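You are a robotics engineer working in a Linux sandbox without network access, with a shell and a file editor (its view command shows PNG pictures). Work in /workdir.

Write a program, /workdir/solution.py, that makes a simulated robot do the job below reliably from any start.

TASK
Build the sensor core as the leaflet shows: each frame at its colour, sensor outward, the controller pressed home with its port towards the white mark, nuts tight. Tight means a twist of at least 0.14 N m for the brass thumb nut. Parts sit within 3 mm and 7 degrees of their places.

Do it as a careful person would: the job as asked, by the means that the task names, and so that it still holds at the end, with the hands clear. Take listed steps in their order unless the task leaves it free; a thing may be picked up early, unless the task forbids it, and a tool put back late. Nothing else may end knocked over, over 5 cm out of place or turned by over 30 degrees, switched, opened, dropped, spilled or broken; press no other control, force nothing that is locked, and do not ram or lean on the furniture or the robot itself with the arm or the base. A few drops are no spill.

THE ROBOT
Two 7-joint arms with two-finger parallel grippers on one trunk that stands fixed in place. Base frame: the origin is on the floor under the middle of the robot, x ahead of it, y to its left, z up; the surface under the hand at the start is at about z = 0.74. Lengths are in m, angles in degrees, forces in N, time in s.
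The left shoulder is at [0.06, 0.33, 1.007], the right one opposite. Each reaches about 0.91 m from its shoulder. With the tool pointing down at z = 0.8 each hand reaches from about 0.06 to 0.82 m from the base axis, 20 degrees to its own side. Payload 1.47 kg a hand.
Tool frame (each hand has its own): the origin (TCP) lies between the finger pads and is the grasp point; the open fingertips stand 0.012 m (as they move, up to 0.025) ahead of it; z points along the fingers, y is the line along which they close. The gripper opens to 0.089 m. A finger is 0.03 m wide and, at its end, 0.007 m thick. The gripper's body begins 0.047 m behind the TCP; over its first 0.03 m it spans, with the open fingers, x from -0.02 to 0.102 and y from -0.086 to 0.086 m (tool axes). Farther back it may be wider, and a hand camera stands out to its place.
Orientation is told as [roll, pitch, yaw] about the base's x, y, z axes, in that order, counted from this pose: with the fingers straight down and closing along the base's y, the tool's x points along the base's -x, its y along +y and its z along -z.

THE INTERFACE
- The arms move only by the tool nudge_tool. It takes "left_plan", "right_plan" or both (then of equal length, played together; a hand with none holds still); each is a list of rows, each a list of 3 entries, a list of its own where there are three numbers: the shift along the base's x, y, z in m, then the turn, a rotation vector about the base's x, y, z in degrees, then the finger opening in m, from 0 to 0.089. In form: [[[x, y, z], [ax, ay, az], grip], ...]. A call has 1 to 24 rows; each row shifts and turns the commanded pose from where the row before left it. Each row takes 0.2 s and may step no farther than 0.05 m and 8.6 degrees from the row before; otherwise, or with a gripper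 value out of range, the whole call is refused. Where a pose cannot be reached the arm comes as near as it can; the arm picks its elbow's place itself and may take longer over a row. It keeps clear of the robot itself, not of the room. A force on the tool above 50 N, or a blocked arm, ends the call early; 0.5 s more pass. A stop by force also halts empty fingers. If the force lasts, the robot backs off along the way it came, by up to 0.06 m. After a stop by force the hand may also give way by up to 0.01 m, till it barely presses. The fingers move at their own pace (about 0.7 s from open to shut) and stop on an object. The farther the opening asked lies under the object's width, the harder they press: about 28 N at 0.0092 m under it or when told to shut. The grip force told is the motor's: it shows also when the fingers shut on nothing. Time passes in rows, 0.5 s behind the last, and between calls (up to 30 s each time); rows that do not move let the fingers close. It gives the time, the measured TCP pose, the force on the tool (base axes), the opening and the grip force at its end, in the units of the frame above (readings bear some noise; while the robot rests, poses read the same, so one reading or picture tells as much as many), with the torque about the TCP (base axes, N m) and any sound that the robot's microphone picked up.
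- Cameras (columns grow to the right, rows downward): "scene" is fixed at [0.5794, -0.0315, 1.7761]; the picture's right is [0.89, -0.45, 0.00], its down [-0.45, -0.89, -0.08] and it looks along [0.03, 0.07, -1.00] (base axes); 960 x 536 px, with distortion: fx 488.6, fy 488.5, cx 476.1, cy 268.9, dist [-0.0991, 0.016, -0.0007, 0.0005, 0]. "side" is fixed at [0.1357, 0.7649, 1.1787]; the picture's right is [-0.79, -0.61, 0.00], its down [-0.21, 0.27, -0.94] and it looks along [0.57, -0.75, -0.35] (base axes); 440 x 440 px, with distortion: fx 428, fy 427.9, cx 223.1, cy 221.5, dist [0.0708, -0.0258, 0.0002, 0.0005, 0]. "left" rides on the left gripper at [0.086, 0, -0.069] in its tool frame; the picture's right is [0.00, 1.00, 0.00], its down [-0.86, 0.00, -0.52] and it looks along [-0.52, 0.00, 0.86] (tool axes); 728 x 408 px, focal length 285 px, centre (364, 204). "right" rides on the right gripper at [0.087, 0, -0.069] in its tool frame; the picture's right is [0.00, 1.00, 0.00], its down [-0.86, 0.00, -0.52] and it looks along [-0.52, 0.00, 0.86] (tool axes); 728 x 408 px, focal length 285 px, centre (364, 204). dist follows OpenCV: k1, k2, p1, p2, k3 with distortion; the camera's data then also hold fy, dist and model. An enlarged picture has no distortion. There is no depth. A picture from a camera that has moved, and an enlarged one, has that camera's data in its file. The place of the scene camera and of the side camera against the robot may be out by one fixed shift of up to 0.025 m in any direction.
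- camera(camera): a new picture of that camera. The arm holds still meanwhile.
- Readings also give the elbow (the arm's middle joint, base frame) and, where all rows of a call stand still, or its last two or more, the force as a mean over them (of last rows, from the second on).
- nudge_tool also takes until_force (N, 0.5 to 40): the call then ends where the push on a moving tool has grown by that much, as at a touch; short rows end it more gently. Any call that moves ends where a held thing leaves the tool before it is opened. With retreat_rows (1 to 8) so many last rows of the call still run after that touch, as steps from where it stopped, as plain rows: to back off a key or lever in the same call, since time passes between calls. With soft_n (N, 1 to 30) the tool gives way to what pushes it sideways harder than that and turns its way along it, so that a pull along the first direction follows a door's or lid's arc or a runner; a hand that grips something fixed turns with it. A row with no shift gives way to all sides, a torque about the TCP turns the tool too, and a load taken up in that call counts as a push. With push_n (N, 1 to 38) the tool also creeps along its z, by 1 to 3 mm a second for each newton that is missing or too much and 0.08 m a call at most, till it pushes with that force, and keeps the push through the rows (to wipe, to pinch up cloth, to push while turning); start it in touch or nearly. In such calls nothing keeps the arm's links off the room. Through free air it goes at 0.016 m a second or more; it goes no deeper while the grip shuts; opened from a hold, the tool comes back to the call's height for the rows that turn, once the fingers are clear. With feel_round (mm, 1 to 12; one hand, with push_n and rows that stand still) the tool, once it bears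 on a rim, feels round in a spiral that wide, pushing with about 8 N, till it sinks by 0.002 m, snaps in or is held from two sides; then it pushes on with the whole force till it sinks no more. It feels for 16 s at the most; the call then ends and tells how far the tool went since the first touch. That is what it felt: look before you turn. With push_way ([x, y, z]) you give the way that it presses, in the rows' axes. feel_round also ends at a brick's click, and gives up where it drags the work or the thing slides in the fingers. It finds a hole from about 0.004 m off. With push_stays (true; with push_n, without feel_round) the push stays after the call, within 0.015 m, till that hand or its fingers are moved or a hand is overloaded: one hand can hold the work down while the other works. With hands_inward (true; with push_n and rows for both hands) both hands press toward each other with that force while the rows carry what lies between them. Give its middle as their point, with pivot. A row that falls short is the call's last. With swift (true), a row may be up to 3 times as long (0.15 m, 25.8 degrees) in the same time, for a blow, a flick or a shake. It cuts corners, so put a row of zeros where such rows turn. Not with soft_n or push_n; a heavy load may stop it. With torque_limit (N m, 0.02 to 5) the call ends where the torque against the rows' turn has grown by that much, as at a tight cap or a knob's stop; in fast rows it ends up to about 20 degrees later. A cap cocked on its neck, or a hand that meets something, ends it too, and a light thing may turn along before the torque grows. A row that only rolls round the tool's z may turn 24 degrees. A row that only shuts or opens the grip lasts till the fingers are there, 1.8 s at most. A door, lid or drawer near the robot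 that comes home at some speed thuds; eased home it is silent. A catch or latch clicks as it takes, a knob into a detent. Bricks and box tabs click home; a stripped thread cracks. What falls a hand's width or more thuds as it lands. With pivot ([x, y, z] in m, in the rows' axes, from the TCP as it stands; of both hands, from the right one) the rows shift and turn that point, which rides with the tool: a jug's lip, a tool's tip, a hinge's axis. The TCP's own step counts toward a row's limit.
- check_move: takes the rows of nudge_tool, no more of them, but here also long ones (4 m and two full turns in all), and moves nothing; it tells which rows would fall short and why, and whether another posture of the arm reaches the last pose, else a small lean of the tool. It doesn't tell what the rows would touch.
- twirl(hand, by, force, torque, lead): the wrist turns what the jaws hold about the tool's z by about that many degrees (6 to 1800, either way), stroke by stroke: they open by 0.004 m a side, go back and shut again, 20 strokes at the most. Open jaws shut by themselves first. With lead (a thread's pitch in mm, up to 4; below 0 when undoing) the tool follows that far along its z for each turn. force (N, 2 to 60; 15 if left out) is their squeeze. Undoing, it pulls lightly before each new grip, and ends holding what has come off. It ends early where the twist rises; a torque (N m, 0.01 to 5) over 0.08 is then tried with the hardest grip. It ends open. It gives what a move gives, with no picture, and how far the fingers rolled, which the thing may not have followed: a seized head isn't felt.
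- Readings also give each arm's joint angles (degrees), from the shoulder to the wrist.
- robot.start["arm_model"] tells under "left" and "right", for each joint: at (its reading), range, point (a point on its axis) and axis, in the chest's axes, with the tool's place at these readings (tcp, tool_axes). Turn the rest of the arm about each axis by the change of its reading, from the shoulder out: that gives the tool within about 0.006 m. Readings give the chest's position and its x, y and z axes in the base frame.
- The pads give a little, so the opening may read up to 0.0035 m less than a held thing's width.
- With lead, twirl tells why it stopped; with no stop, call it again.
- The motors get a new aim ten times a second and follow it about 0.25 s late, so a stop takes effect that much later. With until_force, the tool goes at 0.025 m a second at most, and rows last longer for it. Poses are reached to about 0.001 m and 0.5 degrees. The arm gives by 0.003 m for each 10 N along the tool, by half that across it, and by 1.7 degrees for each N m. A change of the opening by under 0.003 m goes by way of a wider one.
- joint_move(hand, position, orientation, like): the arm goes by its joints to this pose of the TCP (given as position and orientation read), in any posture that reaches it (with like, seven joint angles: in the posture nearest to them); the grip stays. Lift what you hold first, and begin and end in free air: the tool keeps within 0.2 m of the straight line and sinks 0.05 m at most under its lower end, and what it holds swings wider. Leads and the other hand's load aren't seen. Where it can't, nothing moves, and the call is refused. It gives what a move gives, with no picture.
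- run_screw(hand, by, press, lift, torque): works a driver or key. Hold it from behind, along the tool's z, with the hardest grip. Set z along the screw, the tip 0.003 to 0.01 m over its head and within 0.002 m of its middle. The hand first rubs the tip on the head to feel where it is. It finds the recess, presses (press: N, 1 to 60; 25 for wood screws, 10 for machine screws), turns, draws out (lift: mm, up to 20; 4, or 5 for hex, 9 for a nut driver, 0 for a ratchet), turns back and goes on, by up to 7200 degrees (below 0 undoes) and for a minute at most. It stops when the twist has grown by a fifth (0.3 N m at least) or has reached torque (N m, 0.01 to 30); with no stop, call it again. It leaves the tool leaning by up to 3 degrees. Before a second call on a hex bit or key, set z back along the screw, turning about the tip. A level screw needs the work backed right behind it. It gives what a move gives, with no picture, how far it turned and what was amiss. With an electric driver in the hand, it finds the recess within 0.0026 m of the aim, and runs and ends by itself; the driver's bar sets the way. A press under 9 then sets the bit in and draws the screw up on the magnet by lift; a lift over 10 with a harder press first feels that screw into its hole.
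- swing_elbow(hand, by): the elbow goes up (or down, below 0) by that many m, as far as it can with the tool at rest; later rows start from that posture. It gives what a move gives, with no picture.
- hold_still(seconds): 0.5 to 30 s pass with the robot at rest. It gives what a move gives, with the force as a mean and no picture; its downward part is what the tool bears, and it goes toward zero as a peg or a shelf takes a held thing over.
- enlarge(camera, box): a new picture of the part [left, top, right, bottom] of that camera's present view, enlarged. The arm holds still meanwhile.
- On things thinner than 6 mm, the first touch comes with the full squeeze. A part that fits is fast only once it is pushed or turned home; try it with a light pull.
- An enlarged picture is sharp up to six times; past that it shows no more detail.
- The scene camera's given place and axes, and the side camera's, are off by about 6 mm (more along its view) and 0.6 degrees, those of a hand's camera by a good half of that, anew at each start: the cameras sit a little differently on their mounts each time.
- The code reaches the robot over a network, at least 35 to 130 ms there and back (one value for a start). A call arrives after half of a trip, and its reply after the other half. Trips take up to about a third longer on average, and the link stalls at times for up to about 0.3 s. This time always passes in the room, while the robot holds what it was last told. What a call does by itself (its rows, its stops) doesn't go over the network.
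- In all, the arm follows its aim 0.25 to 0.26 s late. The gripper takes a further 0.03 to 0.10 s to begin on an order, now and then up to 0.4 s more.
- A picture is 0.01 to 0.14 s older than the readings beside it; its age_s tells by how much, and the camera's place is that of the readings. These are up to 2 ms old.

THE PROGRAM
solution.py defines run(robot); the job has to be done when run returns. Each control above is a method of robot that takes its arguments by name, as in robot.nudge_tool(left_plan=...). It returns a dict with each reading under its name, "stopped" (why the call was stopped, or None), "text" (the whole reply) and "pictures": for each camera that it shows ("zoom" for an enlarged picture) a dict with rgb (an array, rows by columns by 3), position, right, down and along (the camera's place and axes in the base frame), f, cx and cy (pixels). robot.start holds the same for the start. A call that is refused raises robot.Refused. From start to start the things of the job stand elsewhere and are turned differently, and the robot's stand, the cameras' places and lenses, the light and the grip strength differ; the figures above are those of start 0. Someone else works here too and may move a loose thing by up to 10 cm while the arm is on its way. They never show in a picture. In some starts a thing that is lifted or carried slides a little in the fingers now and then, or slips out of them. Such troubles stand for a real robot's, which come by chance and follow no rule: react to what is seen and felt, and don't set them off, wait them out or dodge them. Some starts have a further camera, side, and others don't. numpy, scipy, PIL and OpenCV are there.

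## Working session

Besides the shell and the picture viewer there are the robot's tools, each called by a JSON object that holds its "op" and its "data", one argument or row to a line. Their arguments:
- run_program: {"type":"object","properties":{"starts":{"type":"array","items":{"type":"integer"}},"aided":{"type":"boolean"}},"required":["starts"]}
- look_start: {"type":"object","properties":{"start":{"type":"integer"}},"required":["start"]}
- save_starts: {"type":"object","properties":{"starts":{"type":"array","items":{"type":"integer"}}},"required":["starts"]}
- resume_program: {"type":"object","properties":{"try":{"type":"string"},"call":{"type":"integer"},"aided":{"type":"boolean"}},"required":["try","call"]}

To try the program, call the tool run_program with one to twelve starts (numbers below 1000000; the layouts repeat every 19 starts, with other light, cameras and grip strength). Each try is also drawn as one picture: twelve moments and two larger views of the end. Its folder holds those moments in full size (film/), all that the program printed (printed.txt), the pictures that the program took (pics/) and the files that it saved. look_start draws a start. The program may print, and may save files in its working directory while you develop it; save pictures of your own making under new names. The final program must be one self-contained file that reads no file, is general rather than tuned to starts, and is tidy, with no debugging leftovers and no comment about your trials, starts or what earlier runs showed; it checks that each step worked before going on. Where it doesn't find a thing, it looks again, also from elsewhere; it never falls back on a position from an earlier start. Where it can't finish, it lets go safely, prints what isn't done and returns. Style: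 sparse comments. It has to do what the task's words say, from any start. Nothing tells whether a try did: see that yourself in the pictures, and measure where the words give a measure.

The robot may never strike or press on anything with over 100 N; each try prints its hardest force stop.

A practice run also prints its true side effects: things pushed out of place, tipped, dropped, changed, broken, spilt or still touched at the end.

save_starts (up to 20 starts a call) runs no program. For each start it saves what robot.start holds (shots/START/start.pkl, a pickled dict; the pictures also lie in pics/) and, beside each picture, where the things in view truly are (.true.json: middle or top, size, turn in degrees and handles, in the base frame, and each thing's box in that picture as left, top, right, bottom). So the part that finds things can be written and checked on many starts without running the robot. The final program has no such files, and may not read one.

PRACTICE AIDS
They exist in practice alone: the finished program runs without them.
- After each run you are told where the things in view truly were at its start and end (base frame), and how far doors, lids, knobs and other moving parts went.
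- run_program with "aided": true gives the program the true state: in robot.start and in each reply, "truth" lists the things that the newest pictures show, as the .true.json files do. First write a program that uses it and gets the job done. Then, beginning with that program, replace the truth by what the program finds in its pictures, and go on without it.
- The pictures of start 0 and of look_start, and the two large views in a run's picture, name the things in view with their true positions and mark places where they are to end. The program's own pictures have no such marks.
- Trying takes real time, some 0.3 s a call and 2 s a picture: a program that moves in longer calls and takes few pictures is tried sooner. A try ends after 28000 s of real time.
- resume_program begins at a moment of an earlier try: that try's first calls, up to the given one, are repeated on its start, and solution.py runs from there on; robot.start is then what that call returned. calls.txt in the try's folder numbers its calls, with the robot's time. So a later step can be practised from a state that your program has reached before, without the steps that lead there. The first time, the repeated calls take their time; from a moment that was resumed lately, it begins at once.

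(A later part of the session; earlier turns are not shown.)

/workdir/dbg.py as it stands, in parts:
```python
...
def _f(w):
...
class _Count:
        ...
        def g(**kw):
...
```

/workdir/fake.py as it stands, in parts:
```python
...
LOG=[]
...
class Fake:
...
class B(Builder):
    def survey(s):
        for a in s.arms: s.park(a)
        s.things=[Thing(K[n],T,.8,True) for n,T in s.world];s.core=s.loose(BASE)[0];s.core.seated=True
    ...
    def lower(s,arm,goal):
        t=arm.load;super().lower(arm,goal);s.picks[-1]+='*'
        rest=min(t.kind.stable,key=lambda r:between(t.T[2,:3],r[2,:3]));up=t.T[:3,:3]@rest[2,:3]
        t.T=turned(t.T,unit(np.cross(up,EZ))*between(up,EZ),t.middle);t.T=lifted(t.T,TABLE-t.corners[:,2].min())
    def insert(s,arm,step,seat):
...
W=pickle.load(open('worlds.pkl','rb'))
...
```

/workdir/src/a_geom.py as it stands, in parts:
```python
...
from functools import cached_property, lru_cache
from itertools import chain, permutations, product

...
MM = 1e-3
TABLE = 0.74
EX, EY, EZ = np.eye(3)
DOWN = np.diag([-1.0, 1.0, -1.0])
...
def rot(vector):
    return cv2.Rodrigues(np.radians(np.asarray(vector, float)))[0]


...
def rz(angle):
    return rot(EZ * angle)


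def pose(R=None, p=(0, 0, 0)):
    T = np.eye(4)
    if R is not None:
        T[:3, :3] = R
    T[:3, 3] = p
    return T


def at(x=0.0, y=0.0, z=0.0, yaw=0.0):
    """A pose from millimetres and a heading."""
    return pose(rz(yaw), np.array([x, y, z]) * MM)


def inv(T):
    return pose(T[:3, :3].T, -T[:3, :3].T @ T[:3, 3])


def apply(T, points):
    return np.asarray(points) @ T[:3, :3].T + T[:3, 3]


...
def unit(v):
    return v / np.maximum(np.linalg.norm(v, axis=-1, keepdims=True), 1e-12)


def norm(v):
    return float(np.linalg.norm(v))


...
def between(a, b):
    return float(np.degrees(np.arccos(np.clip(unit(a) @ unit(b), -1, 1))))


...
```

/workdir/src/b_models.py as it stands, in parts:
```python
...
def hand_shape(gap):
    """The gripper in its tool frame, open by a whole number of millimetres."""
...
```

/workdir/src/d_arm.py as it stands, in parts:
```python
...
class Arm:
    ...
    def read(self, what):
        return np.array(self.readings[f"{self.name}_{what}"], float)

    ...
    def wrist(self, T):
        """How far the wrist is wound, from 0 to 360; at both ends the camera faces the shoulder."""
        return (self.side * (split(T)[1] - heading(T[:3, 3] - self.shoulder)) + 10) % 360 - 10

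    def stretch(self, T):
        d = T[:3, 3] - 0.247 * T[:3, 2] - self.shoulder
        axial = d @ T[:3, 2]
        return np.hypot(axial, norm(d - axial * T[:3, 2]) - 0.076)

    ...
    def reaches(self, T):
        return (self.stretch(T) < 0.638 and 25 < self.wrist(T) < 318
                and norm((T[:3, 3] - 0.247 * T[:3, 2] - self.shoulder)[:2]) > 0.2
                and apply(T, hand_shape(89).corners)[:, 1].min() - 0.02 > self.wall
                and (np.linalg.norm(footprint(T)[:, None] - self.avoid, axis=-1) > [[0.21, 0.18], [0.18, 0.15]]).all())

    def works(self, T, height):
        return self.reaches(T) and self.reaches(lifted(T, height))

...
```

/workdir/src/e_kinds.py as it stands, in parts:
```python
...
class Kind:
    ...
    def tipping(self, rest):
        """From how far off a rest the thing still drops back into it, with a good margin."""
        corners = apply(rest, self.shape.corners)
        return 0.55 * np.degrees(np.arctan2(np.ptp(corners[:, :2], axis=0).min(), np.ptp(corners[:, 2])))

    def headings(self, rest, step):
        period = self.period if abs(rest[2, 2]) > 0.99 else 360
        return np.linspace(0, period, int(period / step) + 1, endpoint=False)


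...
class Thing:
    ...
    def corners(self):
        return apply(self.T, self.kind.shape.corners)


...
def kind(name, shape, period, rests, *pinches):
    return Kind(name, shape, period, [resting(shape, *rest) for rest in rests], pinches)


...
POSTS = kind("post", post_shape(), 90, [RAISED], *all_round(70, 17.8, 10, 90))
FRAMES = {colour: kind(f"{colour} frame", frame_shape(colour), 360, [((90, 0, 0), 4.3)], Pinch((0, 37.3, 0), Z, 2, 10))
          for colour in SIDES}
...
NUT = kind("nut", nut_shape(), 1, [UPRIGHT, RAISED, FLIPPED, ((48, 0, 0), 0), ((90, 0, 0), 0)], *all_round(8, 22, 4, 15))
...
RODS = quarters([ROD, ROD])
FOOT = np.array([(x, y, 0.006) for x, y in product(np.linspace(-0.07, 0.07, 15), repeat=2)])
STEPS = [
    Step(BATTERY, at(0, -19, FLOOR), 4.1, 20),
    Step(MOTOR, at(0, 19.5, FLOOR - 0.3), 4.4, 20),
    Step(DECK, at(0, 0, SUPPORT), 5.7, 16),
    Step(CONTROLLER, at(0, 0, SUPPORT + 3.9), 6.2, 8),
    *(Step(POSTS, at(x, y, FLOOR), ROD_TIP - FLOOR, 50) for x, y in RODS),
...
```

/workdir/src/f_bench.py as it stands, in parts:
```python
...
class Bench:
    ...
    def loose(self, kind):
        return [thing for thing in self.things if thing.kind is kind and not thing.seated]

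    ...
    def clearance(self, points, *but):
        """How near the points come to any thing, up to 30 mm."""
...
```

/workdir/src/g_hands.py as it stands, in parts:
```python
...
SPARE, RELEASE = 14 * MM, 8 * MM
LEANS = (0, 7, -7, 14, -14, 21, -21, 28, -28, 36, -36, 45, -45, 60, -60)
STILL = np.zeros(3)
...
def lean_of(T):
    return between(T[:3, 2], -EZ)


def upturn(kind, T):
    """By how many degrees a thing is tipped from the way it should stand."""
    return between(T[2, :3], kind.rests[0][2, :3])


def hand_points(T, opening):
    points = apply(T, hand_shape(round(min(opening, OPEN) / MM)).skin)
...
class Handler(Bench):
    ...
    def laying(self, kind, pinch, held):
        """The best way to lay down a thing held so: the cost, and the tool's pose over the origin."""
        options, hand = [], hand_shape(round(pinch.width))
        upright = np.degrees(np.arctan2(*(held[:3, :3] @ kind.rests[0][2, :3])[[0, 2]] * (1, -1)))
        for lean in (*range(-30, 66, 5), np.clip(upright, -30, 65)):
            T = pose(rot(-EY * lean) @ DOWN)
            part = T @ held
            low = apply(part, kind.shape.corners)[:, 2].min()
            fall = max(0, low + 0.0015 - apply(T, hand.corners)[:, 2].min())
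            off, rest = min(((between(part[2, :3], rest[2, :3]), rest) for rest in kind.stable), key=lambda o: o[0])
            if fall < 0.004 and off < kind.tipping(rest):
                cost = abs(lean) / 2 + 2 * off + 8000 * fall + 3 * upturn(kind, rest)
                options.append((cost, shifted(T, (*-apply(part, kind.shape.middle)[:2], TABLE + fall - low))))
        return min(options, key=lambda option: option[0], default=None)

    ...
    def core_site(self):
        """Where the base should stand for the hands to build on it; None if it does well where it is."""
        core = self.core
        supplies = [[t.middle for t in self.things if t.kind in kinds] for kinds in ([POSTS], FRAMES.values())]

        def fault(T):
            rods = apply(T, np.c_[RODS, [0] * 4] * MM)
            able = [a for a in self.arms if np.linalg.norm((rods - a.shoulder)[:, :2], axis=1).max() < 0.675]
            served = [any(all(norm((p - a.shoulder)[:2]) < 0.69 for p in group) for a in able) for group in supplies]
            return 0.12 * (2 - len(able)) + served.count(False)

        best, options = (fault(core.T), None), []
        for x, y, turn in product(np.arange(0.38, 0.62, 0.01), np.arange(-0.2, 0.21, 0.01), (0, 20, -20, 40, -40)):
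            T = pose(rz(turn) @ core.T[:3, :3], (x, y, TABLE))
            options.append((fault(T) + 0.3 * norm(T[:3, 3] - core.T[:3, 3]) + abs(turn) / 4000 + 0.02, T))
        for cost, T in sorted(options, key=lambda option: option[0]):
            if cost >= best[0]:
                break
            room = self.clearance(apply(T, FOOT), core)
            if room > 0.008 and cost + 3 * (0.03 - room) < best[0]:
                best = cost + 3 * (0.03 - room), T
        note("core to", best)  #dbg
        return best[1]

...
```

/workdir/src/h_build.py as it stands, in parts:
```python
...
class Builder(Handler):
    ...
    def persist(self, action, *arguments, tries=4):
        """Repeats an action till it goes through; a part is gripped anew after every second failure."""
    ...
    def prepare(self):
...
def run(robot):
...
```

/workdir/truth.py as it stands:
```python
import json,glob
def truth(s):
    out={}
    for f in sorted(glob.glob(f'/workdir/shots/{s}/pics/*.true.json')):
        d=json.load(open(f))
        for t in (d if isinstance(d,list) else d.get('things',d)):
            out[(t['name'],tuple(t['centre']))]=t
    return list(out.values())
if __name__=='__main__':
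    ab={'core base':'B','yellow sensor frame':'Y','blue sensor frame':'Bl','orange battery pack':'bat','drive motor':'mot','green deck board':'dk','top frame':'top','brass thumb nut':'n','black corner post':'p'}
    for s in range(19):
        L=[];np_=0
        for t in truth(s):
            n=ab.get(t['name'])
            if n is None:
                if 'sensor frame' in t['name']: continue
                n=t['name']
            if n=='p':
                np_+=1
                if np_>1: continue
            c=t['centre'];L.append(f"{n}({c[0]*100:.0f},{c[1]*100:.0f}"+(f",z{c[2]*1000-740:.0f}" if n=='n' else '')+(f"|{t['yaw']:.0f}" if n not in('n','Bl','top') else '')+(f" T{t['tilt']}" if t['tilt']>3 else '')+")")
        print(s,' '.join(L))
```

```bash
cd /workdir && python3 - <<'EOF'
import re
def sub(path, a, b):
    s=open(path).read(); assert s.count(a)==1, (path,a,s.count(a)); open(path,'w').write(s.replace(a,b))
sub('src/d_arm.py','''        return (self.stretch(T) < 0.638 and 25 < self.wrist(T) < 318
''','''        return (self.stretch(T) < 0.638 and abs(self.wrist(T) - 180) < (165 if self.side > 0 else 152)
''')
sub('src/g_hands.py','LEANS = (0, 7, -7, 14, -14, 21, -21, 28, -28, 36, -36, 45, -45, 60, -60)','LEANS = (0, *(sign * lean for lean in (5, 10, 15, 21, 28, 36, 45, 60) for sign in (1, -1)))')
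sub('src/g_hands.py','''        for lean in (*range(-30, 66, 5), np.clip(upright, -30, 65)):''','''        for lean in (*range(-30, 71, 5), np.clip(upright, -30, 70)):''')
sub('src/g_hands.py','''        options, hand = [], hand_shape(round(pinch.width))
        upright''','''        if kind in FRAMES.values():
            return None
        options, hand = [], hand_shape(round(pinch.width))
        upright''')
sub('src/g_hands.py','''        supplies = [[t.middle for t in self.things if t.kind in kinds] for kinds in ([POSTS], FRAMES.values())]

        def fault(T):
            rods = apply(T, np.c_[RODS, [0] * 4] * MM)
            able = [a for a in self.arms if np.linalg.norm((rods - a.shoulder)[:, :2], axis=1).max() < 0.675]
            served = [any(all(norm((p - a.shoulder)[:2]) < 0.69 for p in group) for a in able) for group in supplies]
            return 0.12 * (2 - len(able)) + served.count(False)

        best, options = (fault(core.T), None), []
        for x, y, turn in product(np.arange(0.38, 0.62, 0.01), np.arange(-0.2, 0.21, 0.01), (0, 20, -20, 40, -40)):
            T = pose(rz(turn) @ core.T[:3, :3], (x, y, TABLE))
            options.append((fault(T) + 0.3 * norm(T[:3, 3] - core.T[:3, 3]) + abs(turn) / 4000 + 0.02, T))
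        for cost, T in sorted(options, key=lambda option: option[0]):
            if cost >= best[0]:
                break
            room = self.clearance(apply(T, FOOT), core)
            if room > 0.008 and cost + 3 * (0.03 - room) < best[0]:
                best = cost + 3 * (0.03 - room), T
''','''        posts = np.array([post.middle for post in self.loose(POSTS)])
        frames = [(step.seat, list(takewhile(lambda grasp: grasp.cost < 16, self.grasps(frame))))
                  for step in STEPS if step.kind in FRAMES.values() for frame in self.loose(step.kind)]

        def distant(T):
            rods = apply(T, np.c_[RODS, [0] * 4] * MM)
            able = [a for a in self.arms if np.linalg.norm((rods - a.shoulder)[:, :2], axis=1).max() < 0.675]
            served = any(np.linalg.norm((posts - a.shoulder)[:, :2], axis=1).max() < 0.69 for a in able)
            return 0.12 * (2 - len(able)) + (not served)

        def awkward(T):
            return sum(not any(g.arm.works(T @ at(yaw=turn) @ seat @ inv(g.held), 0.11) for g in grasps)
                       for seat, grasps in frames for turn in (-12, 0, 12)) / 3

        best, options = (distant(core.T) + awkward(core.T), None), []
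        for x, y, turn in product(np.arange(0.38, 0.62, 0.01), np.arange(-0.2, 0.21, 0.01), range(-45, 46, 15)):
            T = pose(rz(turn) @ core.T[:3, :3], (x, y, TABLE))
            options.append((distant(T) + 0.3 * norm(T[:3, 3] - core.T[:3, 3]) + abs(turn) / 4000 + 0.02, T))
        for cost, T in sorted(options, key=lambda option: option[0]):
            if cost >= best[0]:
                break
            room = self.clearance(apply(T, FOOT), core)
            cost += 3 * (0.03 - room)
            if room > 0.008 and cost < best[0]:
                best = min(best, (cost + awkward(T), T), key=lambda option: option[0])
''')
sub('src/a_geom.py','from itertools import chain, permutations, product','from itertools import chain, permutations, product, takewhile')
EOF
./mk; (python3 fake.py 2 4 5 8 10 0 12 > v/f1.txt 2>&1 &) ; python3 fake.py 1 3 6 7 9 11 13; sleep 20; cat v/f1.txt
```

```text
1 t=1529 calls=341 swings=131 room=11 j7=147 sag=0 near=0.12 cpu=21 bas:r* bat:r mot:r dec:r con:l5 pos:r pos:r pos:r pos:r blu:l gre:l red:l yel:l top:l nut:r nut:r nut:r
3 t=1748 calls=351 swings=141 room=3 j7=153 sag=0 near=0.13 cpu=18 bat:l mot:l dec:r5 con:l pos:l pos:r pos:r pos:r blu:l gre:l red:l yel:l top:l nut:l nut:l nut:r nut:r
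6 t=1579 calls=354 swings=133 room=28 j7=148 sag=3 near=0.17 cpu=18 bas:r* bat:l mot:l dec:r con:r51* con:r pos:r pos:r pos:r pos:r blu:l gre:l red:l yel:l top:l nut:r nut:r nut:r
7 t=1801 calls=370 swings=138 room=99 j7=161 sag=6 near=0.17 cpu=23 bas:l5* bat:r mot:r5 dec:r35 con:r56* con:r pos:r pos:r pos:r pos:r blu:l gre:l red:l yel:l top:l nut:r nut:r nut:r nut:r
9 t=1593 calls=355 swings=132 room=3 j7=163 sag=0 near=0.19 cpu=30 bas:l* bat:l10 mot:l dec:r con:l25 pos:r pos:r pos:r pos:r blu:l gre:l red:l yel:l top:l nut:r5* nut:r nut:r nut:r
11 t=1705 calls=341 swings=132 room=11 j7=156 sag=0 near=0.15 cpu=20 bat:r mot:l dec:r con:r pos:r pos:r pos:r pos:r blu:l gre:l red:l yel:l top:l nut:r nut:r nut:r nut:r
13 t=1708 calls=341 swings=134 room=3 j7=162 sag=0 near=0.17 cpu=19 bat:r mot:r dec:r con:r5 pos:r pos:r pos:r pos:r blu:l gre:l red:l yel:l top:l nut:r nut:r nut:r nut:r
LOST trying again did not help nut
2 t=1337 calls=405 swings=141 room=4 j7=157 sag=0 near=0.21 cpu=120 bas:l* bat:l5 mot:r dec:r con:l10* con:l pos:r pos:r pos:r pos:r blu:l gre:l red:l yel:l top:l nut:r nut:r18* nut:r18* nut:r18* nut:r18* nut:r18*
4 t=1766 calls=362 swings=139 room=3 j7=164 sag=5 near=0.19 cpu=24 bat:r mot:l dec:r20 con:l pos:r pos:r pos:r pos:r blu:l gre:l red:l yel:l top:l nut:r nut:r nut:r nut:r18* nut:r
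5 t=1771 calls=357 swings=135 room=3 j7=160 sag=0 near=0.16 cpu=20 bas:l* bat:l10 mot:l dec:r con:l pos:l pos:r pos:r pos:r blu:l gre:l red:l yel:l top:l nut:l nut:l nut:r nut:r
```

```bash
cd /workdir && cat v/f1.txt; cat > t16.py <<'EOF'
from fake import *
from dev import _f
r=Fake(2);b=B(r);r.b=b;b.world=W[2];b.picks=[]
b.survey()
for t in b.loose(NUT): print(_f(t.T), t.corners[:,2].min())
print([r[2,:3] for r in NUT.stable],[NUT.tipping(r) for r in NUT.stable])
t=[t for t in b.loose(NUT) if t.T[2,2]<0][0]
seen=set()
for g in b.grasps(t):
    if g.pinch is not NUT.pinches[0]: continue
    l=b.laying(NUT,g.pinch,g.held)
    print(g.arm.name,g.cost,_f(t.T@inv(g.held)),l and (round(l[0]),_f(l[1]),_f(l[1]@g.held)), b.room(t,g))
EOF
python3 t16.py | head -70
```

```text
LOST trying again did not help nut
2 t=1337 calls=405 swings=141 room=4 j7=157 sag=0 near=0.21 cpu=120 bas:l* bat:l5 mot:r dec:r con:l10* con:l pos:r pos:r pos:r pos:r blu:l gre:l red:l yel:l top:l nut:r nut:r18* nut:r18* nut:r18* nut:r18* nut:r18*
4 t=1766 calls=362 swings=139 room=3 j7=164 sag=5 near=0.19 cpu=24 bat:r mot:l dec:r20 con:l pos:r pos:r pos:r pos:r blu:l gre:l red:l yel:l top:l nut:r nut:r nut:r nut:r18* nut:r
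5 t=1771 calls=357 swings=135 room=3 j7=160 sag=0 near=0.16 cpu=20 bas:l* bat:l10 mot:l dec:r con:l pos:l pos:r pos:r pos:r blu:l gre:l red:l yel:l top:l nut:l nut:l nut:r nut:r
(473.0,-61.0,740.0|61.0) 0.74
(512.0,-176.0,752.8|0.0 t180.0) 0.7406
(493.0,-241.0,740.0|-93.0) 0.74
(516.0,-332.1,740.0|0.0) 0.7399999931216872
[array([0., 0., 1.]), array([0., 0., 1.]), array([ 0.,  0., -1.]), array([0., 1., 0.])] [np.float64(33.52915054731805), np.float64(33.52915054731805), np.float64(33.52915054731805), np.float64(15.970849452681952)]
left 18.0 (512.0,-176.0,767.6|90.0 t180.0) (540, '(-0.0,-0.0,767.0|180.0 t180.0)', '(-0.0,-0.0,752.2|90.0 t180.0)') -0.0012037300685281
right 18.0 (512.0,-176.0,767.6|90.0 t180.0) (540, '(-0.0,-0.0,767.0|180.0 t180.0)', '(-0.0,-0.0,752.2|90.0 t180.0)') -0.0012037300685281
left 18.0 (512.0,-176.0,767.6|-90.0 t180.0) (540, '(0.0,0.0,767.0|180.0 t180.0)', '(0.0,0.0,752.2|-90.0 t180.0)') -0.0012037300685281
right 18.0 (512.0,-176.0,767.6|-90.0 t180.0) (540, '(0.0,0.0,767.0|180.0 t180.0)', '(0.0,0.0,752.2|-90.0 t180.0)') -0.0012037300685281
left 28.0 (512.0,-171.0,767.6|90.0 t180.0) (540, '(-5.0,-0.0,767.0|180.0 t180.0)', '(-0.0,-0.0,752.2|90.0 t180.0)') -0.0013078741369371844
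right 28.0 (512.0,-171.0,767.6|90.0 t180.0) (540, '(-5.0,-0.0,767.0|180.0 t180.0)', '(-0.0,-0.0,752.2|90.0 t180.0)') -0.0013078741369371844
left 28.0 (512.0,-181.0,767.6|90.0 t180.0) (540, '(5.0,-0.0,767.0|180.0 t180.0)', '(-0.0,-0.0,752.2|90.0 t180.0)') -0.0010995860001189045
right 28.0 (512.0,-181.0,767.6|90.0 t180.0) (540, '(5.0,-0.0,767.0|180.0 t180.0)', '(-0.0,-0.0,752.2|90.0 t180.0)') -0.0010995860001189045
left 28.0 (512.0,-181.0,767.6|-90.0 t180.0) (540, '(-5.0,0.0,767.0|180.0 t180.0)', '(0.0,0.0,752.2|-90.0 t180.0)') -0.0010995860001189045
right 28.0 (512.0,-181.0,767.6|-90.0 t180.0) (540, '(-5.0,0.0,767.0|180.0 t180.0)', '(0.0,0.0,752.2|-90.0 t180.0)') -0.0010995860001189045
left 28.0 (512.0,-171.0,767.6|-90.0 t180.0) (540, '(5.0,0.0,767.0|180.0 t180.0)', '(0.0,0.0,752.2|-90.0 t180.0)') -0.0013078741369371844
right 28.0 (512.0,-171.0,767.6|-90.0 t180.0) (540, '(5.0,0.0,767.0|180.0 t180.0)', '(0.0,0.0,752.2|-90.0 t180.0)') -0.0013078741369371844
left 33.0 (512.0,-173.0,767.9|90.0 t175.0) (545, '(-3.0,-0.0,767.7|180.0 t175.0)', '(-0.0,-0.0,752.6|90.0 t180.0)') -0.001309193499611408
right 33.0 (512.0,-173.0,767.9|90.0 t175.0) (545, '(-3.0,-0.0,767.7|180.0 t175.0)', '(-0.0,-0.0,752.6|90.0 t180.0)') -0.001309193499611408
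left 33.0 (512.0,-179.0,767.9|90.0 t175.0) (545, '(2.9,-0.0,767.7|180.0 t175.0)', '(-0.0,-0.0,752.6|90.0 t180.0)') -0.0010958888397111927
right 33.0 (512.0,-179.0,767.9|90.0 t175.0) (545, '(2.9,-0.0,767.7|180.0 t175.0)', '(-0.0,-0.0,752.6|90.0 t180.0)') -0.0010958888397111927
left 33.0 (512.0,-179.0,767.9|-90.0 t175.0) (545, '(-2.9,0.0,767.7|180.0 t175.0)', '(0.0,0.0,752.6|-90.0 t180.0)') -0.0010958888397111927
right 33.0 (512.0,-179.0,767.9|-90.0 t175.0) (545, '(-2.9,0.0,767.7|180.0 t175.0)', '(0.0,0.0,752.6|-90.0 t180.0)') -0.0010958888397111927
left 33.0 (512.0,-173.0,767.9|-90.0 t175.0) (545, '(3.0,0.0,767.7|180.0 t175.0)', '(0.0,0.0,752.6|-90.0 t180.0)') -0.001309193499611408
right 33.0 (512.0,-173.0,767.9|-90.0 t175.0) (545, '(3.0,0.0,767.7|180.0 t175.0)', '(0.0,0.0,752.6|-90.0 t180.0)') -0.001309193499611408
left 38.0 (512.0,-166.0,767.6|90.0 t180.0) (540, '(-10.0,-0.0,767.0|180.0 t180.0)', '(-0.0,-0.0,752.2|90.0 t180.0)') -0.0014120182053463798
right 38.0 (512.0,-166.0,767.6|90.0 t180.0) (540, '(-10.0,-0.0,767.0|180.0 t180.0)', '(-0.0,-0.0,752.2|90.0 t180.0)') -0.0014120182053463798
left 38.0 (512.0,-186.0,767.6|90.0 t180.0) (540, '(10.0,-0.0,767.0|180.0 t180.0)', '(-0.0,-0.0,752.2|90.0 t180.0)') -0.000995441931709709
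right 38.0 (512.0,-186.0,767.6|90.0 t180.0) (540, '(10.0,-0.0,767.0|180.0 t180.0)', '(-0.0,-0.0,752.2|90.0 t180.0)') -0.000995441931709709
left 38.0 (512.0,-186.0,767.6|-90.0 t180.0) (540, '(-10.0,0.0,767.0|180.0 t180.0)', '(0.0,0.0,752.2|-90.0 t180.0)') -0.000995441931709709
right 38.0 (512.0,-186.0,767.6|-90.0 t180.0) (540, '(-10.0,0.0,767.0|180.0 t180.0)', '(0.0,0.0,752.2|-90.0 t180.0)') -0.000995441931709709
left 38.0 (512.0,-166.0,767.6|-90.0 t180.0) (540, '(10.0,0.0,767.0|180.0 t180.0)', '(0.0,0.0,752.2|-90.0 t180.0)') -0.0014120182053463798
right 38.0 (512.0,-166.0,767.6|-90.0 t180.0) (540, '(10.0,0.0,767.0|180.0 t180.0)', '(0.0,0.0,752.2|-90.0 t180.0)') -0.0014120182053463798
left 40 (512.0,-176.0,769.8|90.0 t180.0) (540, '(-0.0,-0.0,769.2|180.0 t180.0)', '(-0.0,-0.0,752.2|90.0 t180.0)') -0.0012037300685281
right 40 (512.0,-176.0,769.8|90.0 t180.0) (540, '(-0.0,-0.0,769.2|180.0 t180.0)', '(-0.0,-0.0,752.2|90.0 t180.0)') -0.0012037300685281
left 40 (512.0,-176.0,769.8|-90.0 t180.0) (540, '(0.0,0.0,769.2|180.0 t180.0)', '(0.0,0.0,752.2|-90.0 t180.0)') -0.0012037300685281
right 40 (512.0,-176.0,769.8|-90.0 t180.0) (540, '(0.0,0.0,769.2|180.0 t180.0)', '(0.0,0.0,752.2|-90.0 t180.0)') -0.0012037300685281
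left 43.0 (512.0,-168.0,768.4|90.0 t175.0) (542, '(-8.0,-0.0,767.8|180.0 t175.0)', '(-0.0,-0.0,752.2|90.0 t180.0)') -0.0014129412683983739
right 43.0 (512.0,-168.0,768.4|90.0 t175.0) (542, '(-8.0,-0.0,767.8|180.0 t175.0)', '(-0.0,-0.0,752.2|90.0 t180.0)') -0.0014129412683983739
left 43.0 (512.0,-184.0,768.4|90.0 t175.0) (542, '(7.9,-0.0,767.8|180.0 t175.0)', '(-0.0,-0.0,752.2|90.0 t180.0)') -0.0009921410709242268
right 43.0 (512.0,-184.0,768.4|90.0 t175.0) (542, '(7.9,-0.0,767.8|180.0 t175.0)', '(-0.0,-0.0,752.2|90.0 t180.0)') -0.0009921410709242268
left 43.0 (512.0,-184.0,768.4|-90.0 t175.0) (542, '(-7.9,0.0,767.8|180.0 t175.0)', '(0.0,0.0,752.2|-90.0 t180.0)') -0.0009921410709242268
right 43.0 (512.0,-184.0,768.4|-90.0 t175.0) (542, '(-7.9,0.0,767.8|180.0 t175.0)', '(0.0,0.0,752.2|-90.0 t180.0)') -0.0009921410709242268
left 43.0 (512.0,-168.0,768.4|-90.0 t175.0) (542, '(8.0,0.0,767.8|180.0 t175.0)', '(0.0,0.0,752.2|-90.0 t180.0)') -0.0014129412683983739
right 43.0 (512.0,-168.0,768.4|-90.0 t175.0) (542, '(8.0,0.0,767.8|180.0 t175.0)', '(0.0,0.0,752.2|-90.0 t180.0)') -0.0014129412683983739
left 45 (512.0,-178.2,769.7|90.0 t175.0) (542, '(2.1,-0.0,769.1|180.0 t175.0)', '(-0.0,-0.0,752.2|90.0 t180.0)') -0.0012014519592251222
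right 45 (512.0,-178.2,769.7|90.0 t175.0) (542, '(2.1,-0.0,769.1|180.0 t175.0)', '(-0.0,-0.0,752.2|90.0 t180.0)') -0.0012014519592251222
left 45 (512.0,-173.8,769.7|90.0 t175.0) (542, '(-2.2,-0.0,769.1|180.0 t175.0)', '(-0.0,-0.0,752.2|90.0 t180.0)') -0.0012036303800974785
right 45 (512.0,-173.8,769.7|90.0 t175.0) (542, '(-2.2,-0.0,769.1|180.0 t175.0)', '(-0.0,-0.0,752.2|90.0 t180.0)') -0.0012036303800974785
left 45 (512.0,-173.8,769.7|-90.0 t175.0) (542, '(2.2,0.0,769.1|180.0 t175.0)', '(0.0,0.0,752.2|-90.0 t180.0)') -0.0012036303800974785
right 45 (512.0,-173.8,769.7|-90.0 t175.0) (542, '(2.2,0.0,769.1|180.0 t175.0)', '(0.0,0.0,752.2|-90.0 t180.0)') -0.0012036303800974785
left 45 (512.0,-178.2,769.7|-90.0 t175.0) (542, '(-2.1,0.0,769.1|180.0 t175.0)', '(0.0,0.0,752.2|-90.0 t180.0)') -0.0012014519592251222
right 45 (512.0,-178.2,769.7|-90.0 t175.0) (542, '(-2.1,0.0,769.1|180.0 t175.0)', '(0.0,0.0,752.2|-90.0 t180.0)') -0.0012014519592251222
right 48.0 (512.0,-170.1,769.0|90.0 t170.0) (548, '(-5.9,-0.0,768.7|180.0 t170.0)', '(-0.0,-0.0,752.5|90.0 t180.0)') -0.0012560514811612161
left 48.0 (512.0,-181.9,769.0|90.0 t170.0) (548, '(5.8,-0.0,768.7|180.0 t170.0)', '(-0.0,-0.0,752.5|90.0 t180.0)') -0.0009880727324380195
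right 48.0 (512.0,-181.9,769.0|90.0 t170.0) (548, '(5.8,-0.0,768.7|180.0 t170.0)', '(-0.0,-0.0,752.5|90.0 t180.0)') -0.0009880727324380195
left 48.0 (512.0,-181.9,769.0|-90.0 t170.0) (548, '(-5.8,0.0,768.7|180.0 t170.0)', '(0.0,0.0,752.5|-90.0 t180.0)') -0.0009880727324380195
right 48.0 (512.0,-181.9,769.0|-90.0 t170.0) (548, '(-5.8,0.0,768.7|180.0 t170.0)', '(0.0,0.0,752.5|-90.0 t180.0)') -0.0009880727324380195
right 48.0 (512.0,-170.1,769.0|-90.0 t170.0) (548, '(5.9,0.0,768.7|180.0 t170.0)', '(0.0,0.0,752.5|-90.0 t180.0)') -0.0012560514811612161
left 50 (512.0,-171.0,769.8|90.0 t180.0) (540, '(-5.0,-0.0,769.2|180.0 t180.0)', '(-0.0,-0.0,752.2|90.0 t180.0)') -0.0013078741369371844
right 50 (512.0,-171.0,769.8|90.0 t180.0) (540, '(-5.0,-0.0,769.2|180.0 t180.0)', '(-0.0,-0.0,752.2|90.0 t180.0)') -0.0013078741369371844
left 50 (512.0,-181.0,769.8|90.0 t180.0) (540, '(5.0,-0.0,769.2|180.0 t180.0)', '(-0.0,-0.0,752.2|90.0 t180.0)') -0.0010995860001189045
right 50 (512.0,-181.0,769.8|90.0 t180.0) (540, '(5.0,-0.0,769.2|180.0 t180.0)', '(-0.0,-0.0,752.2|90.0 t180.0)') -0.0010995860001189045
right 50 (512.0,-180.3,769.4|90.0 t170.0) (545, '(4.3,-0.0,768.8|180.0 t170.0)', '(-0.0,-0.0,752.2|90.0 t180.0)') -0.0010429705609766443
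left 50 (512.0,-171.7,769.4|90.0 t170.0) (545, '(-4.4,-0.0,768.8|180.0 t170.0)', '(-0.0,-0.0,752.2|90.0 t180.0)') -0.0012011536526225913
right 50 (512.0,-171.7,769.4|90.0 t170.0) (545, '(-4.4,-0.0,768.8|180.0 t170.0)', '(-0.0,-0.0,752.2|90.0 t180.0)') -0.0012011536526225913
left 50 (512.0,-181.0,769.8|-90.0 t180.0) (540, '(-5.0,0.0,769.2|180.0 t180.0)', '(0.0,0.0,752.2|-90.0 t180.0)') -0.0010995860001189045
right 50 (512.0,-181.0,769.8|-90.0 t180.0) (540, '(-5.0,0.0,769.2|180.0 t180.0)', '(0.0,0.0,752.2|-90.0 t180.0)') -0.0010995860001189045
left 50 (512.0,-171.0,769.8|-90.0 t180.0) (540, '(5.0,0.0,769.2|180.0 t180.0)', '(0.0,0.0,752.2|-90.0 t180.0)') -0.0013078741369371844
right 50 (512.0,-171.0,769.8|-90.0 t180.0) (540, '(5.0,0.0,769.2|180.0 t180.0)', '(0.0,0.0,752.2|-90.0 t180.0)') -0.0013078741369371844Exception ignored on flushing sys.stdout:
BrokenPipeError: [Errno 32] Broken pipe
```

```bash
cd /workdir && cat > t16.py <<'EOF'
from fake import *
from dev import _f
r=Fake(2);b=B(r);r.b=b;b.world=W[2];b.picks=[]
b.survey()
t=[t for t in b.loose(NUT) if t.T[2,2]<0][0]
n=0
for g in b.grasps(t):
    if g.pinch is not NUT.pinches[6] or g.arm.side>0 or g.cost<44: continue
    T=t.T@inv(g.held)
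    if T[0,2]>0 or T[0,0]>0: continue
    hand=hand_shape(22)
    P=pose(rot(-EY*70)@DOWN);part=P@g.held;low=apply(part,NUT.shape.corners)[:,2].min()
    print(g.cost,_f(T),np.round(T[:3,2],2),'at70',round(between(part[2,:3],EZ)),round((low+.0015-apply(P,hand.corners)[:,2].min())*1e3,1),[round(between(part[2,:3],r[2,:3])) for r in NUT.stable])
EOF
python3 t16.py | head -20
```

```text
(no output)
```

```bash
cd /workdir && cat > ed.py <<'EOF'
def sub(path, a, b):
    s=open(path).read(); assert s.count(a)==1, (path,a,s.count(a)); open(path,'w').write(s.replace(a,b))
EOF
python3 - <<'EOF'
from ed import sub
sub('src/e_kinds.py','''    def headings(self, rest, step):''','''    def tipped(self, T, rest):
        """By how many degrees a pose is off a rest."""
        if self.period == 1:
            return abs(between(T[2, :3], EZ) - between(rest[2, :3], EZ))
        return between(T[2, :3], rest[2, :3])

    def headings(self, rest, step):''')
sub('src/g_hands.py','''off, rest = min(((between(part[2, :3], rest[2, :3]), rest) for rest in kind.stable), key=lambda o: o[0])''','''off, rest = min(((kind.tipped(part, rest), rest) for rest in kind.stable), key=lambda option: option[0])''')
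sub('src/g_hands.py','''3 * upturn(kind, rest)''','''3 * kind.tipped(rest, kind.rests[0])''')
sub('src/g_hands.py','''def upturn(kind, T):
    """By how many degrees a thing is tipped from the way it should stand."""
    return between(T[2, :3], kind.rests[0][2, :3])


''','')
sub('fake.py','''        rest=min(t.kind.stable,key=lambda r:between(t.T[2,:3],r[2,:3]));up=t.T[:3,:3]@rest[2,:3]
''','''        rest=min(t.kind.stable,key=lambda r:t.kind.tipped(t.T,r));up=t.T[:3,:3]@rest[2,:3];s.picks[-1]+=f"({lean_of(goal):.0f},{t.kind.tipped(t.T,rest):.0f})"
        if t.kind is NUT and abs(rest[2,2])<.1: up=unit(EZ-t.T[:3,2]*t.T[2,2])
''')
EOF
./mk; cat v/f1.txt; (python3 fake.py 12 0 > v/f2.txt 2>&1 &) ; python3 fake.py 2 4;  cat v/f2.txt
```

```text
LOST trying again did not help nut
2 t=1337 calls=405 swings=141 room=4 j7=157 sag=0 near=0.21 cpu=120 bas:l* bat:l5 mot:r dec:r con:l10* con:l pos:r pos:r pos:r pos:r blu:l gre:l red:l yel:l top:l nut:r nut:r18* nut:r18* nut:r18* nut:r18* nut:r18*
4 t=1766 calls=362 swings=139 room=3 j7=164 sag=5 near=0.19 cpu=24 bat:r mot:l dec:r20 con:l pos:r pos:r pos:r pos:r blu:l gre:l red:l yel:l top:l nut:r nut:r nut:r nut:r18* nut:r
5 t=1771 calls=357 swings=135 room=3 j7=160 sag=0 near=0.16 cpu=20 bas:l* bat:l10 mot:l dec:r con:l pos:l pos:r pos:r pos:r blu:l gre:l red:l yel:l top:l nut:l nut:l nut:r nut:r
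8 t=1503 calls=328 swings=129 room=2 j7=155 sag=3 near=0.19 cpu=20 bat:r20 mot:l dec:r con:l pos:l pos:r pos:r pos:r blu:l gre:l red:l yel:l top:l nut:r nut:r nut:r
10 t=1746 calls=362 swings=137 room=2 j7=161 sag=0 near=0.22 cpu=22 bas:l* bat:r mot:l dec:r con:l pos:r pos:r pos:r pos:r blu:l gre:l red:l yel:l top:l nut:r nut:l nut:r nut:r
LOST trying again did not help nut
2 t=1337 calls=405 swings=141 room=4 j7=157 sag=0 near=0.21 cpu=186 bas:l*(0,0) bat:l5 mot:r dec:r con:l10*(10,0) con:l pos:r pos:r pos:r pos:r blu:l gre:l red:l yel:l top:l nut:r nut:r18*(0,0) nut:r18*(0,0) nut:r18*(0,0) nut:r18*(0,0) nut:r18*(0,0)
4 t=1766 calls=362 swings=139 room=3 j7=164 sag=5 near=0.19 cpu=20 bat:r mot:l dec:r20 con:l pos:r pos:r pos:r pos:r blu:l gre:l red:l yel:l top:l nut:r nut:r nut:r nut:r18*(25,23) nut:r
12 t=1851 calls=395 swings=147 room=2 j7=155 sag=5 near=0.19 cpu=58 bas:l*(0,0) bat:l mot:r dec:r15 con:l25*(15,0) con:l pos:r pos:r pos:r pos:r blu:l gre:l red:l yel:l top:l nut:r nut:r nut:r nut:r18*(25,23) nut:r
0 t=1904 calls=418 swings=155 room=2 j7=160 sag=4 near=0.19 cpu=56 bas:l*(0,0) bat:l mot:l10 dec:r20 con:l48*(25,3) con:l pos:r pos:r pos:r pos:r blu:l gre:l red:l yel:l top:l5 nut:l nut:r nut:r15*(10,5) nut:l nut:r46*(20,0) nut:l
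```

```bash
cd /workdir && cat > t16.py <<'EOF'
from fake import *
from dev import _f
r=Fake(2);b=B(r);r.b=b;b.world=W[2];b.picks=[]
b.survey()
t=[t for t in b.loose(NUT) if t.T[2,2]<0][0]
n=0
for g in b.grasps(t):
    if g.pinch is not NUT.pinches[6] or g.arm.side>0: continue
    T=t.T@inv(g.held)
    hand=hand_shape(22)
    P=pose(rot(-EY*70)@DOWN);part=P@g.held;low=apply(part,NUT.shape.corners)[:,2].min()
    tilt=between(part[2,:3],EZ)
    if tilt<107: print(g.cost,_f(T),np.round(T[:3,2],2),'at70',round(tilt),round((low+.0015-apply(P,hand.corners)[:,2].min())*1e3,1),round(b.room(t,g)*1e3,1))
EOF
python3 t16.py | head -20
```

```text
33.0 (515.0,-176.0,767.9|0.0 t175.0) [ 0.09 -0.   -1.  ] at70 105 63.7 3.0
43.0 (520.0,-176.0,768.4|0.0 t175.0) [ 0.09 -0.   -1.  ] at70 105 68.4 -1.9
45 (509.8,-176.0,769.7|0.0 t175.0) [ 0.09 -0.   -1.  ] at70 105 58.2 8.2
48.0 (517.9,-176.0,769.0|0.0 t170.0) [ 0.17 -0.   -0.98] at70 100 68.5 -0.4
50 (507.7,-176.0,769.4|0.0 t170.0) [ 0.17 -0.   -0.98] at70 100 58.4 8.4
55 (514.8,-176.0,770.1|0.0 t175.0) [ 0.09 -0.   -1.  ] at70 105 62.9 3.2
55 (504.8,-176.0,769.3|0.0 t175.0) [ 0.09 -0.   -1.  ] at70 105 53.5 11.2
60 (512.6,-176.0,770.3|0.0 t170.0) [ 0.17 -0.   -0.98] at70 100 63.1 3.5
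65 (519.8,-176.0,770.6|0.0 t175.0) [ 0.09 -0.   -1.  ] at70 105 67.6 -0.4
65 (499.9,-176.0,768.8|0.0 t175.0) [ 0.09 -0.   -1.  ] at70 105 48.8 11.1
65 (510.4,-176.0,770.2|0.0 t165.0) [ 0.26 -0.   -0.97] at70 95 63.3 3.9
70 (517.5,-176.0,771.2|0.0 t170.0) [ 0.17 -0.   -0.98] at70 100 67.8 1.7
75 (515.2,-176.0,771.5|0.0 t165.0) [ 0.26 -0.   -0.97] at70 95 68.0 2.9
81 (512.4,-176.0,771.7|0.0 t159.0) [ 0.36 -0.   -0.93] at70 89 68.3 5.0
88 (509.1,-176.0,771.6|0.0 t152.0) [ 0.47 -0.   -0.88] at70 82 67.8 7.3
96 (505.4,-176.0,770.9|0.0 t144.0) [ 0.59 -0.   -0.81] at70 74 67.5 9.3
```

```bash
cd /workdir && python3 - <<'EOF'
from ed import sub
sub('src/g_hands.py','T = pose(rot(-EY * lean) @ DOWN)','T = pose(rot(EY * lean) @ DOWN)')
EOF
cat > t17.py <<'EOF'
from fake import *
from dev import _f
import cProfile,pstats
def go(n):
    r=Fake(n);b=B(r);r.b=b;b.world=W[n];b.picks=[]
    b.prepare()
    for st in STEPS[:13]:
        t=b.loose(st.kind)[0];t.T=b.core.T@st.seat;t.seated=True
    t0=time.time()
    for st in STEPS[13:]:
        try: b.persist(b.attempt,st,tries=5)
        except Lost as e: print(e);break
    print(n,b.picks,round(time.time()-t0),r.j7,r.minroom)
    print('\n'.join(l for l in LOG if l.startswith(('grasp','short','TROUB'))));LOG.clear()
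cProfile.run('go(2)','v/prof')
pstats.Stats('v/prof').sort_stats('cumtime').print_stats(22)
EOF
python3 t17.py 2>&1 | cut -c1-150 | grep -v '^$'
```

```text
2 ['bas:l*(0,0)', 'nut:r', 'nut:r55*(70,15)', 'nut:r30*(70,10)', 'nut:l', 'nut:r', 'nut:r'] 48 156.89558281778778 0.004385133966183119
grasp right 9 0 w22 (473.0,-61.0,769.0|-14.0 t180.0)
grasp right 493 55 w22 (505.1,-174.1,769.3|165.0 t175.0)
grasp right 185 30 w22 (467.1,-133.6,769.9|-62.3 t170.0)
grasp left 7 0 w22 (459.9,-120.0,769.0|-92.3 t180.0)
grasp right 5 0 w22 (493.0,-241.0,769.0|-3.0 t180.0)
grasp right 4 0 w22 (516.0,-332.1,769.0|-75.0 t180.0)
Mon Dec 21 22:14:53 2026    v/prof
         20821011 function calls (20820836 primitive calls) in 51.399 seconds
   Ordered by: cumulative time
   List reduced from 384 to 22 due to restriction <22>
   ncalls  tottime  percall  cumtime  percall filename:lineno(function)
        1    0.000    0.000   51.402   51.402 {built-in method builtins.exec}
        1    0.000    0.000   51.402   51.402 <string>:1(<module>)
        1    0.000    0.000   51.402   51.402 /workdir/t17.py:4(go)
        9    0.000    0.000   51.397    5.711 /workdir/src/h_build.py:291(persist)
        6    0.000    0.000   48.235    8.039 /workdir/src/h_build.py:243(attempt)
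        6    0.075    0.013   42.334    7.056 /workdir/src/g_hands.py:92(choose)
     1888    1.438    0.001   28.452    0.015 /workdir/src/g_hands.py:75(laying)
   395394    3.691    0.000   20.475    0.000 /workdir/src/a_geom.py:92(between)
   187057    0.604    0.000   19.753    0.000 /workdir/src/e_kinds.py:32(tipped)
50786/50778    0.300    0.000   19.197    0.000 {built-in method builtins.min}
   207680    0.172    0.000   17.645    0.000 /workdir/src/g_hands.py:86(<genexpr>)
   858190    4.559    0.000   13.711    0.000 /workdir/src/a_geom.py:72(unit)
     4183    0.870    0.000    8.680    0.002 /workdir/src/g_hands.py:38(grasps)
     9346    0.026    0.000    6.193    0.001 /workdir/src/d_arm.py:215(works)
    16758    0.446    0.000    6.096    0.000 /workdir/src/d_arm.py:209(reaches)
  1537064    5.884    0.000    5.884    0.000 {method 'reduce' of 'numpy.ufunc' objects}
    18915    0.093    0.000    4.685    0.000 /workdir/src/d_arm.py:113(wrist)
    19031    0.390    0.000    4.536    0.000 /workdir/src/d_arm.py:13(split)
     7158    0.050    0.000    4.049    0.001 /workdir/src/g_hands.py:51(<genexpr>)
     2216    0.055    0.000    4.013    0.002 /workdir/src/g_hands.py:60(target)
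```

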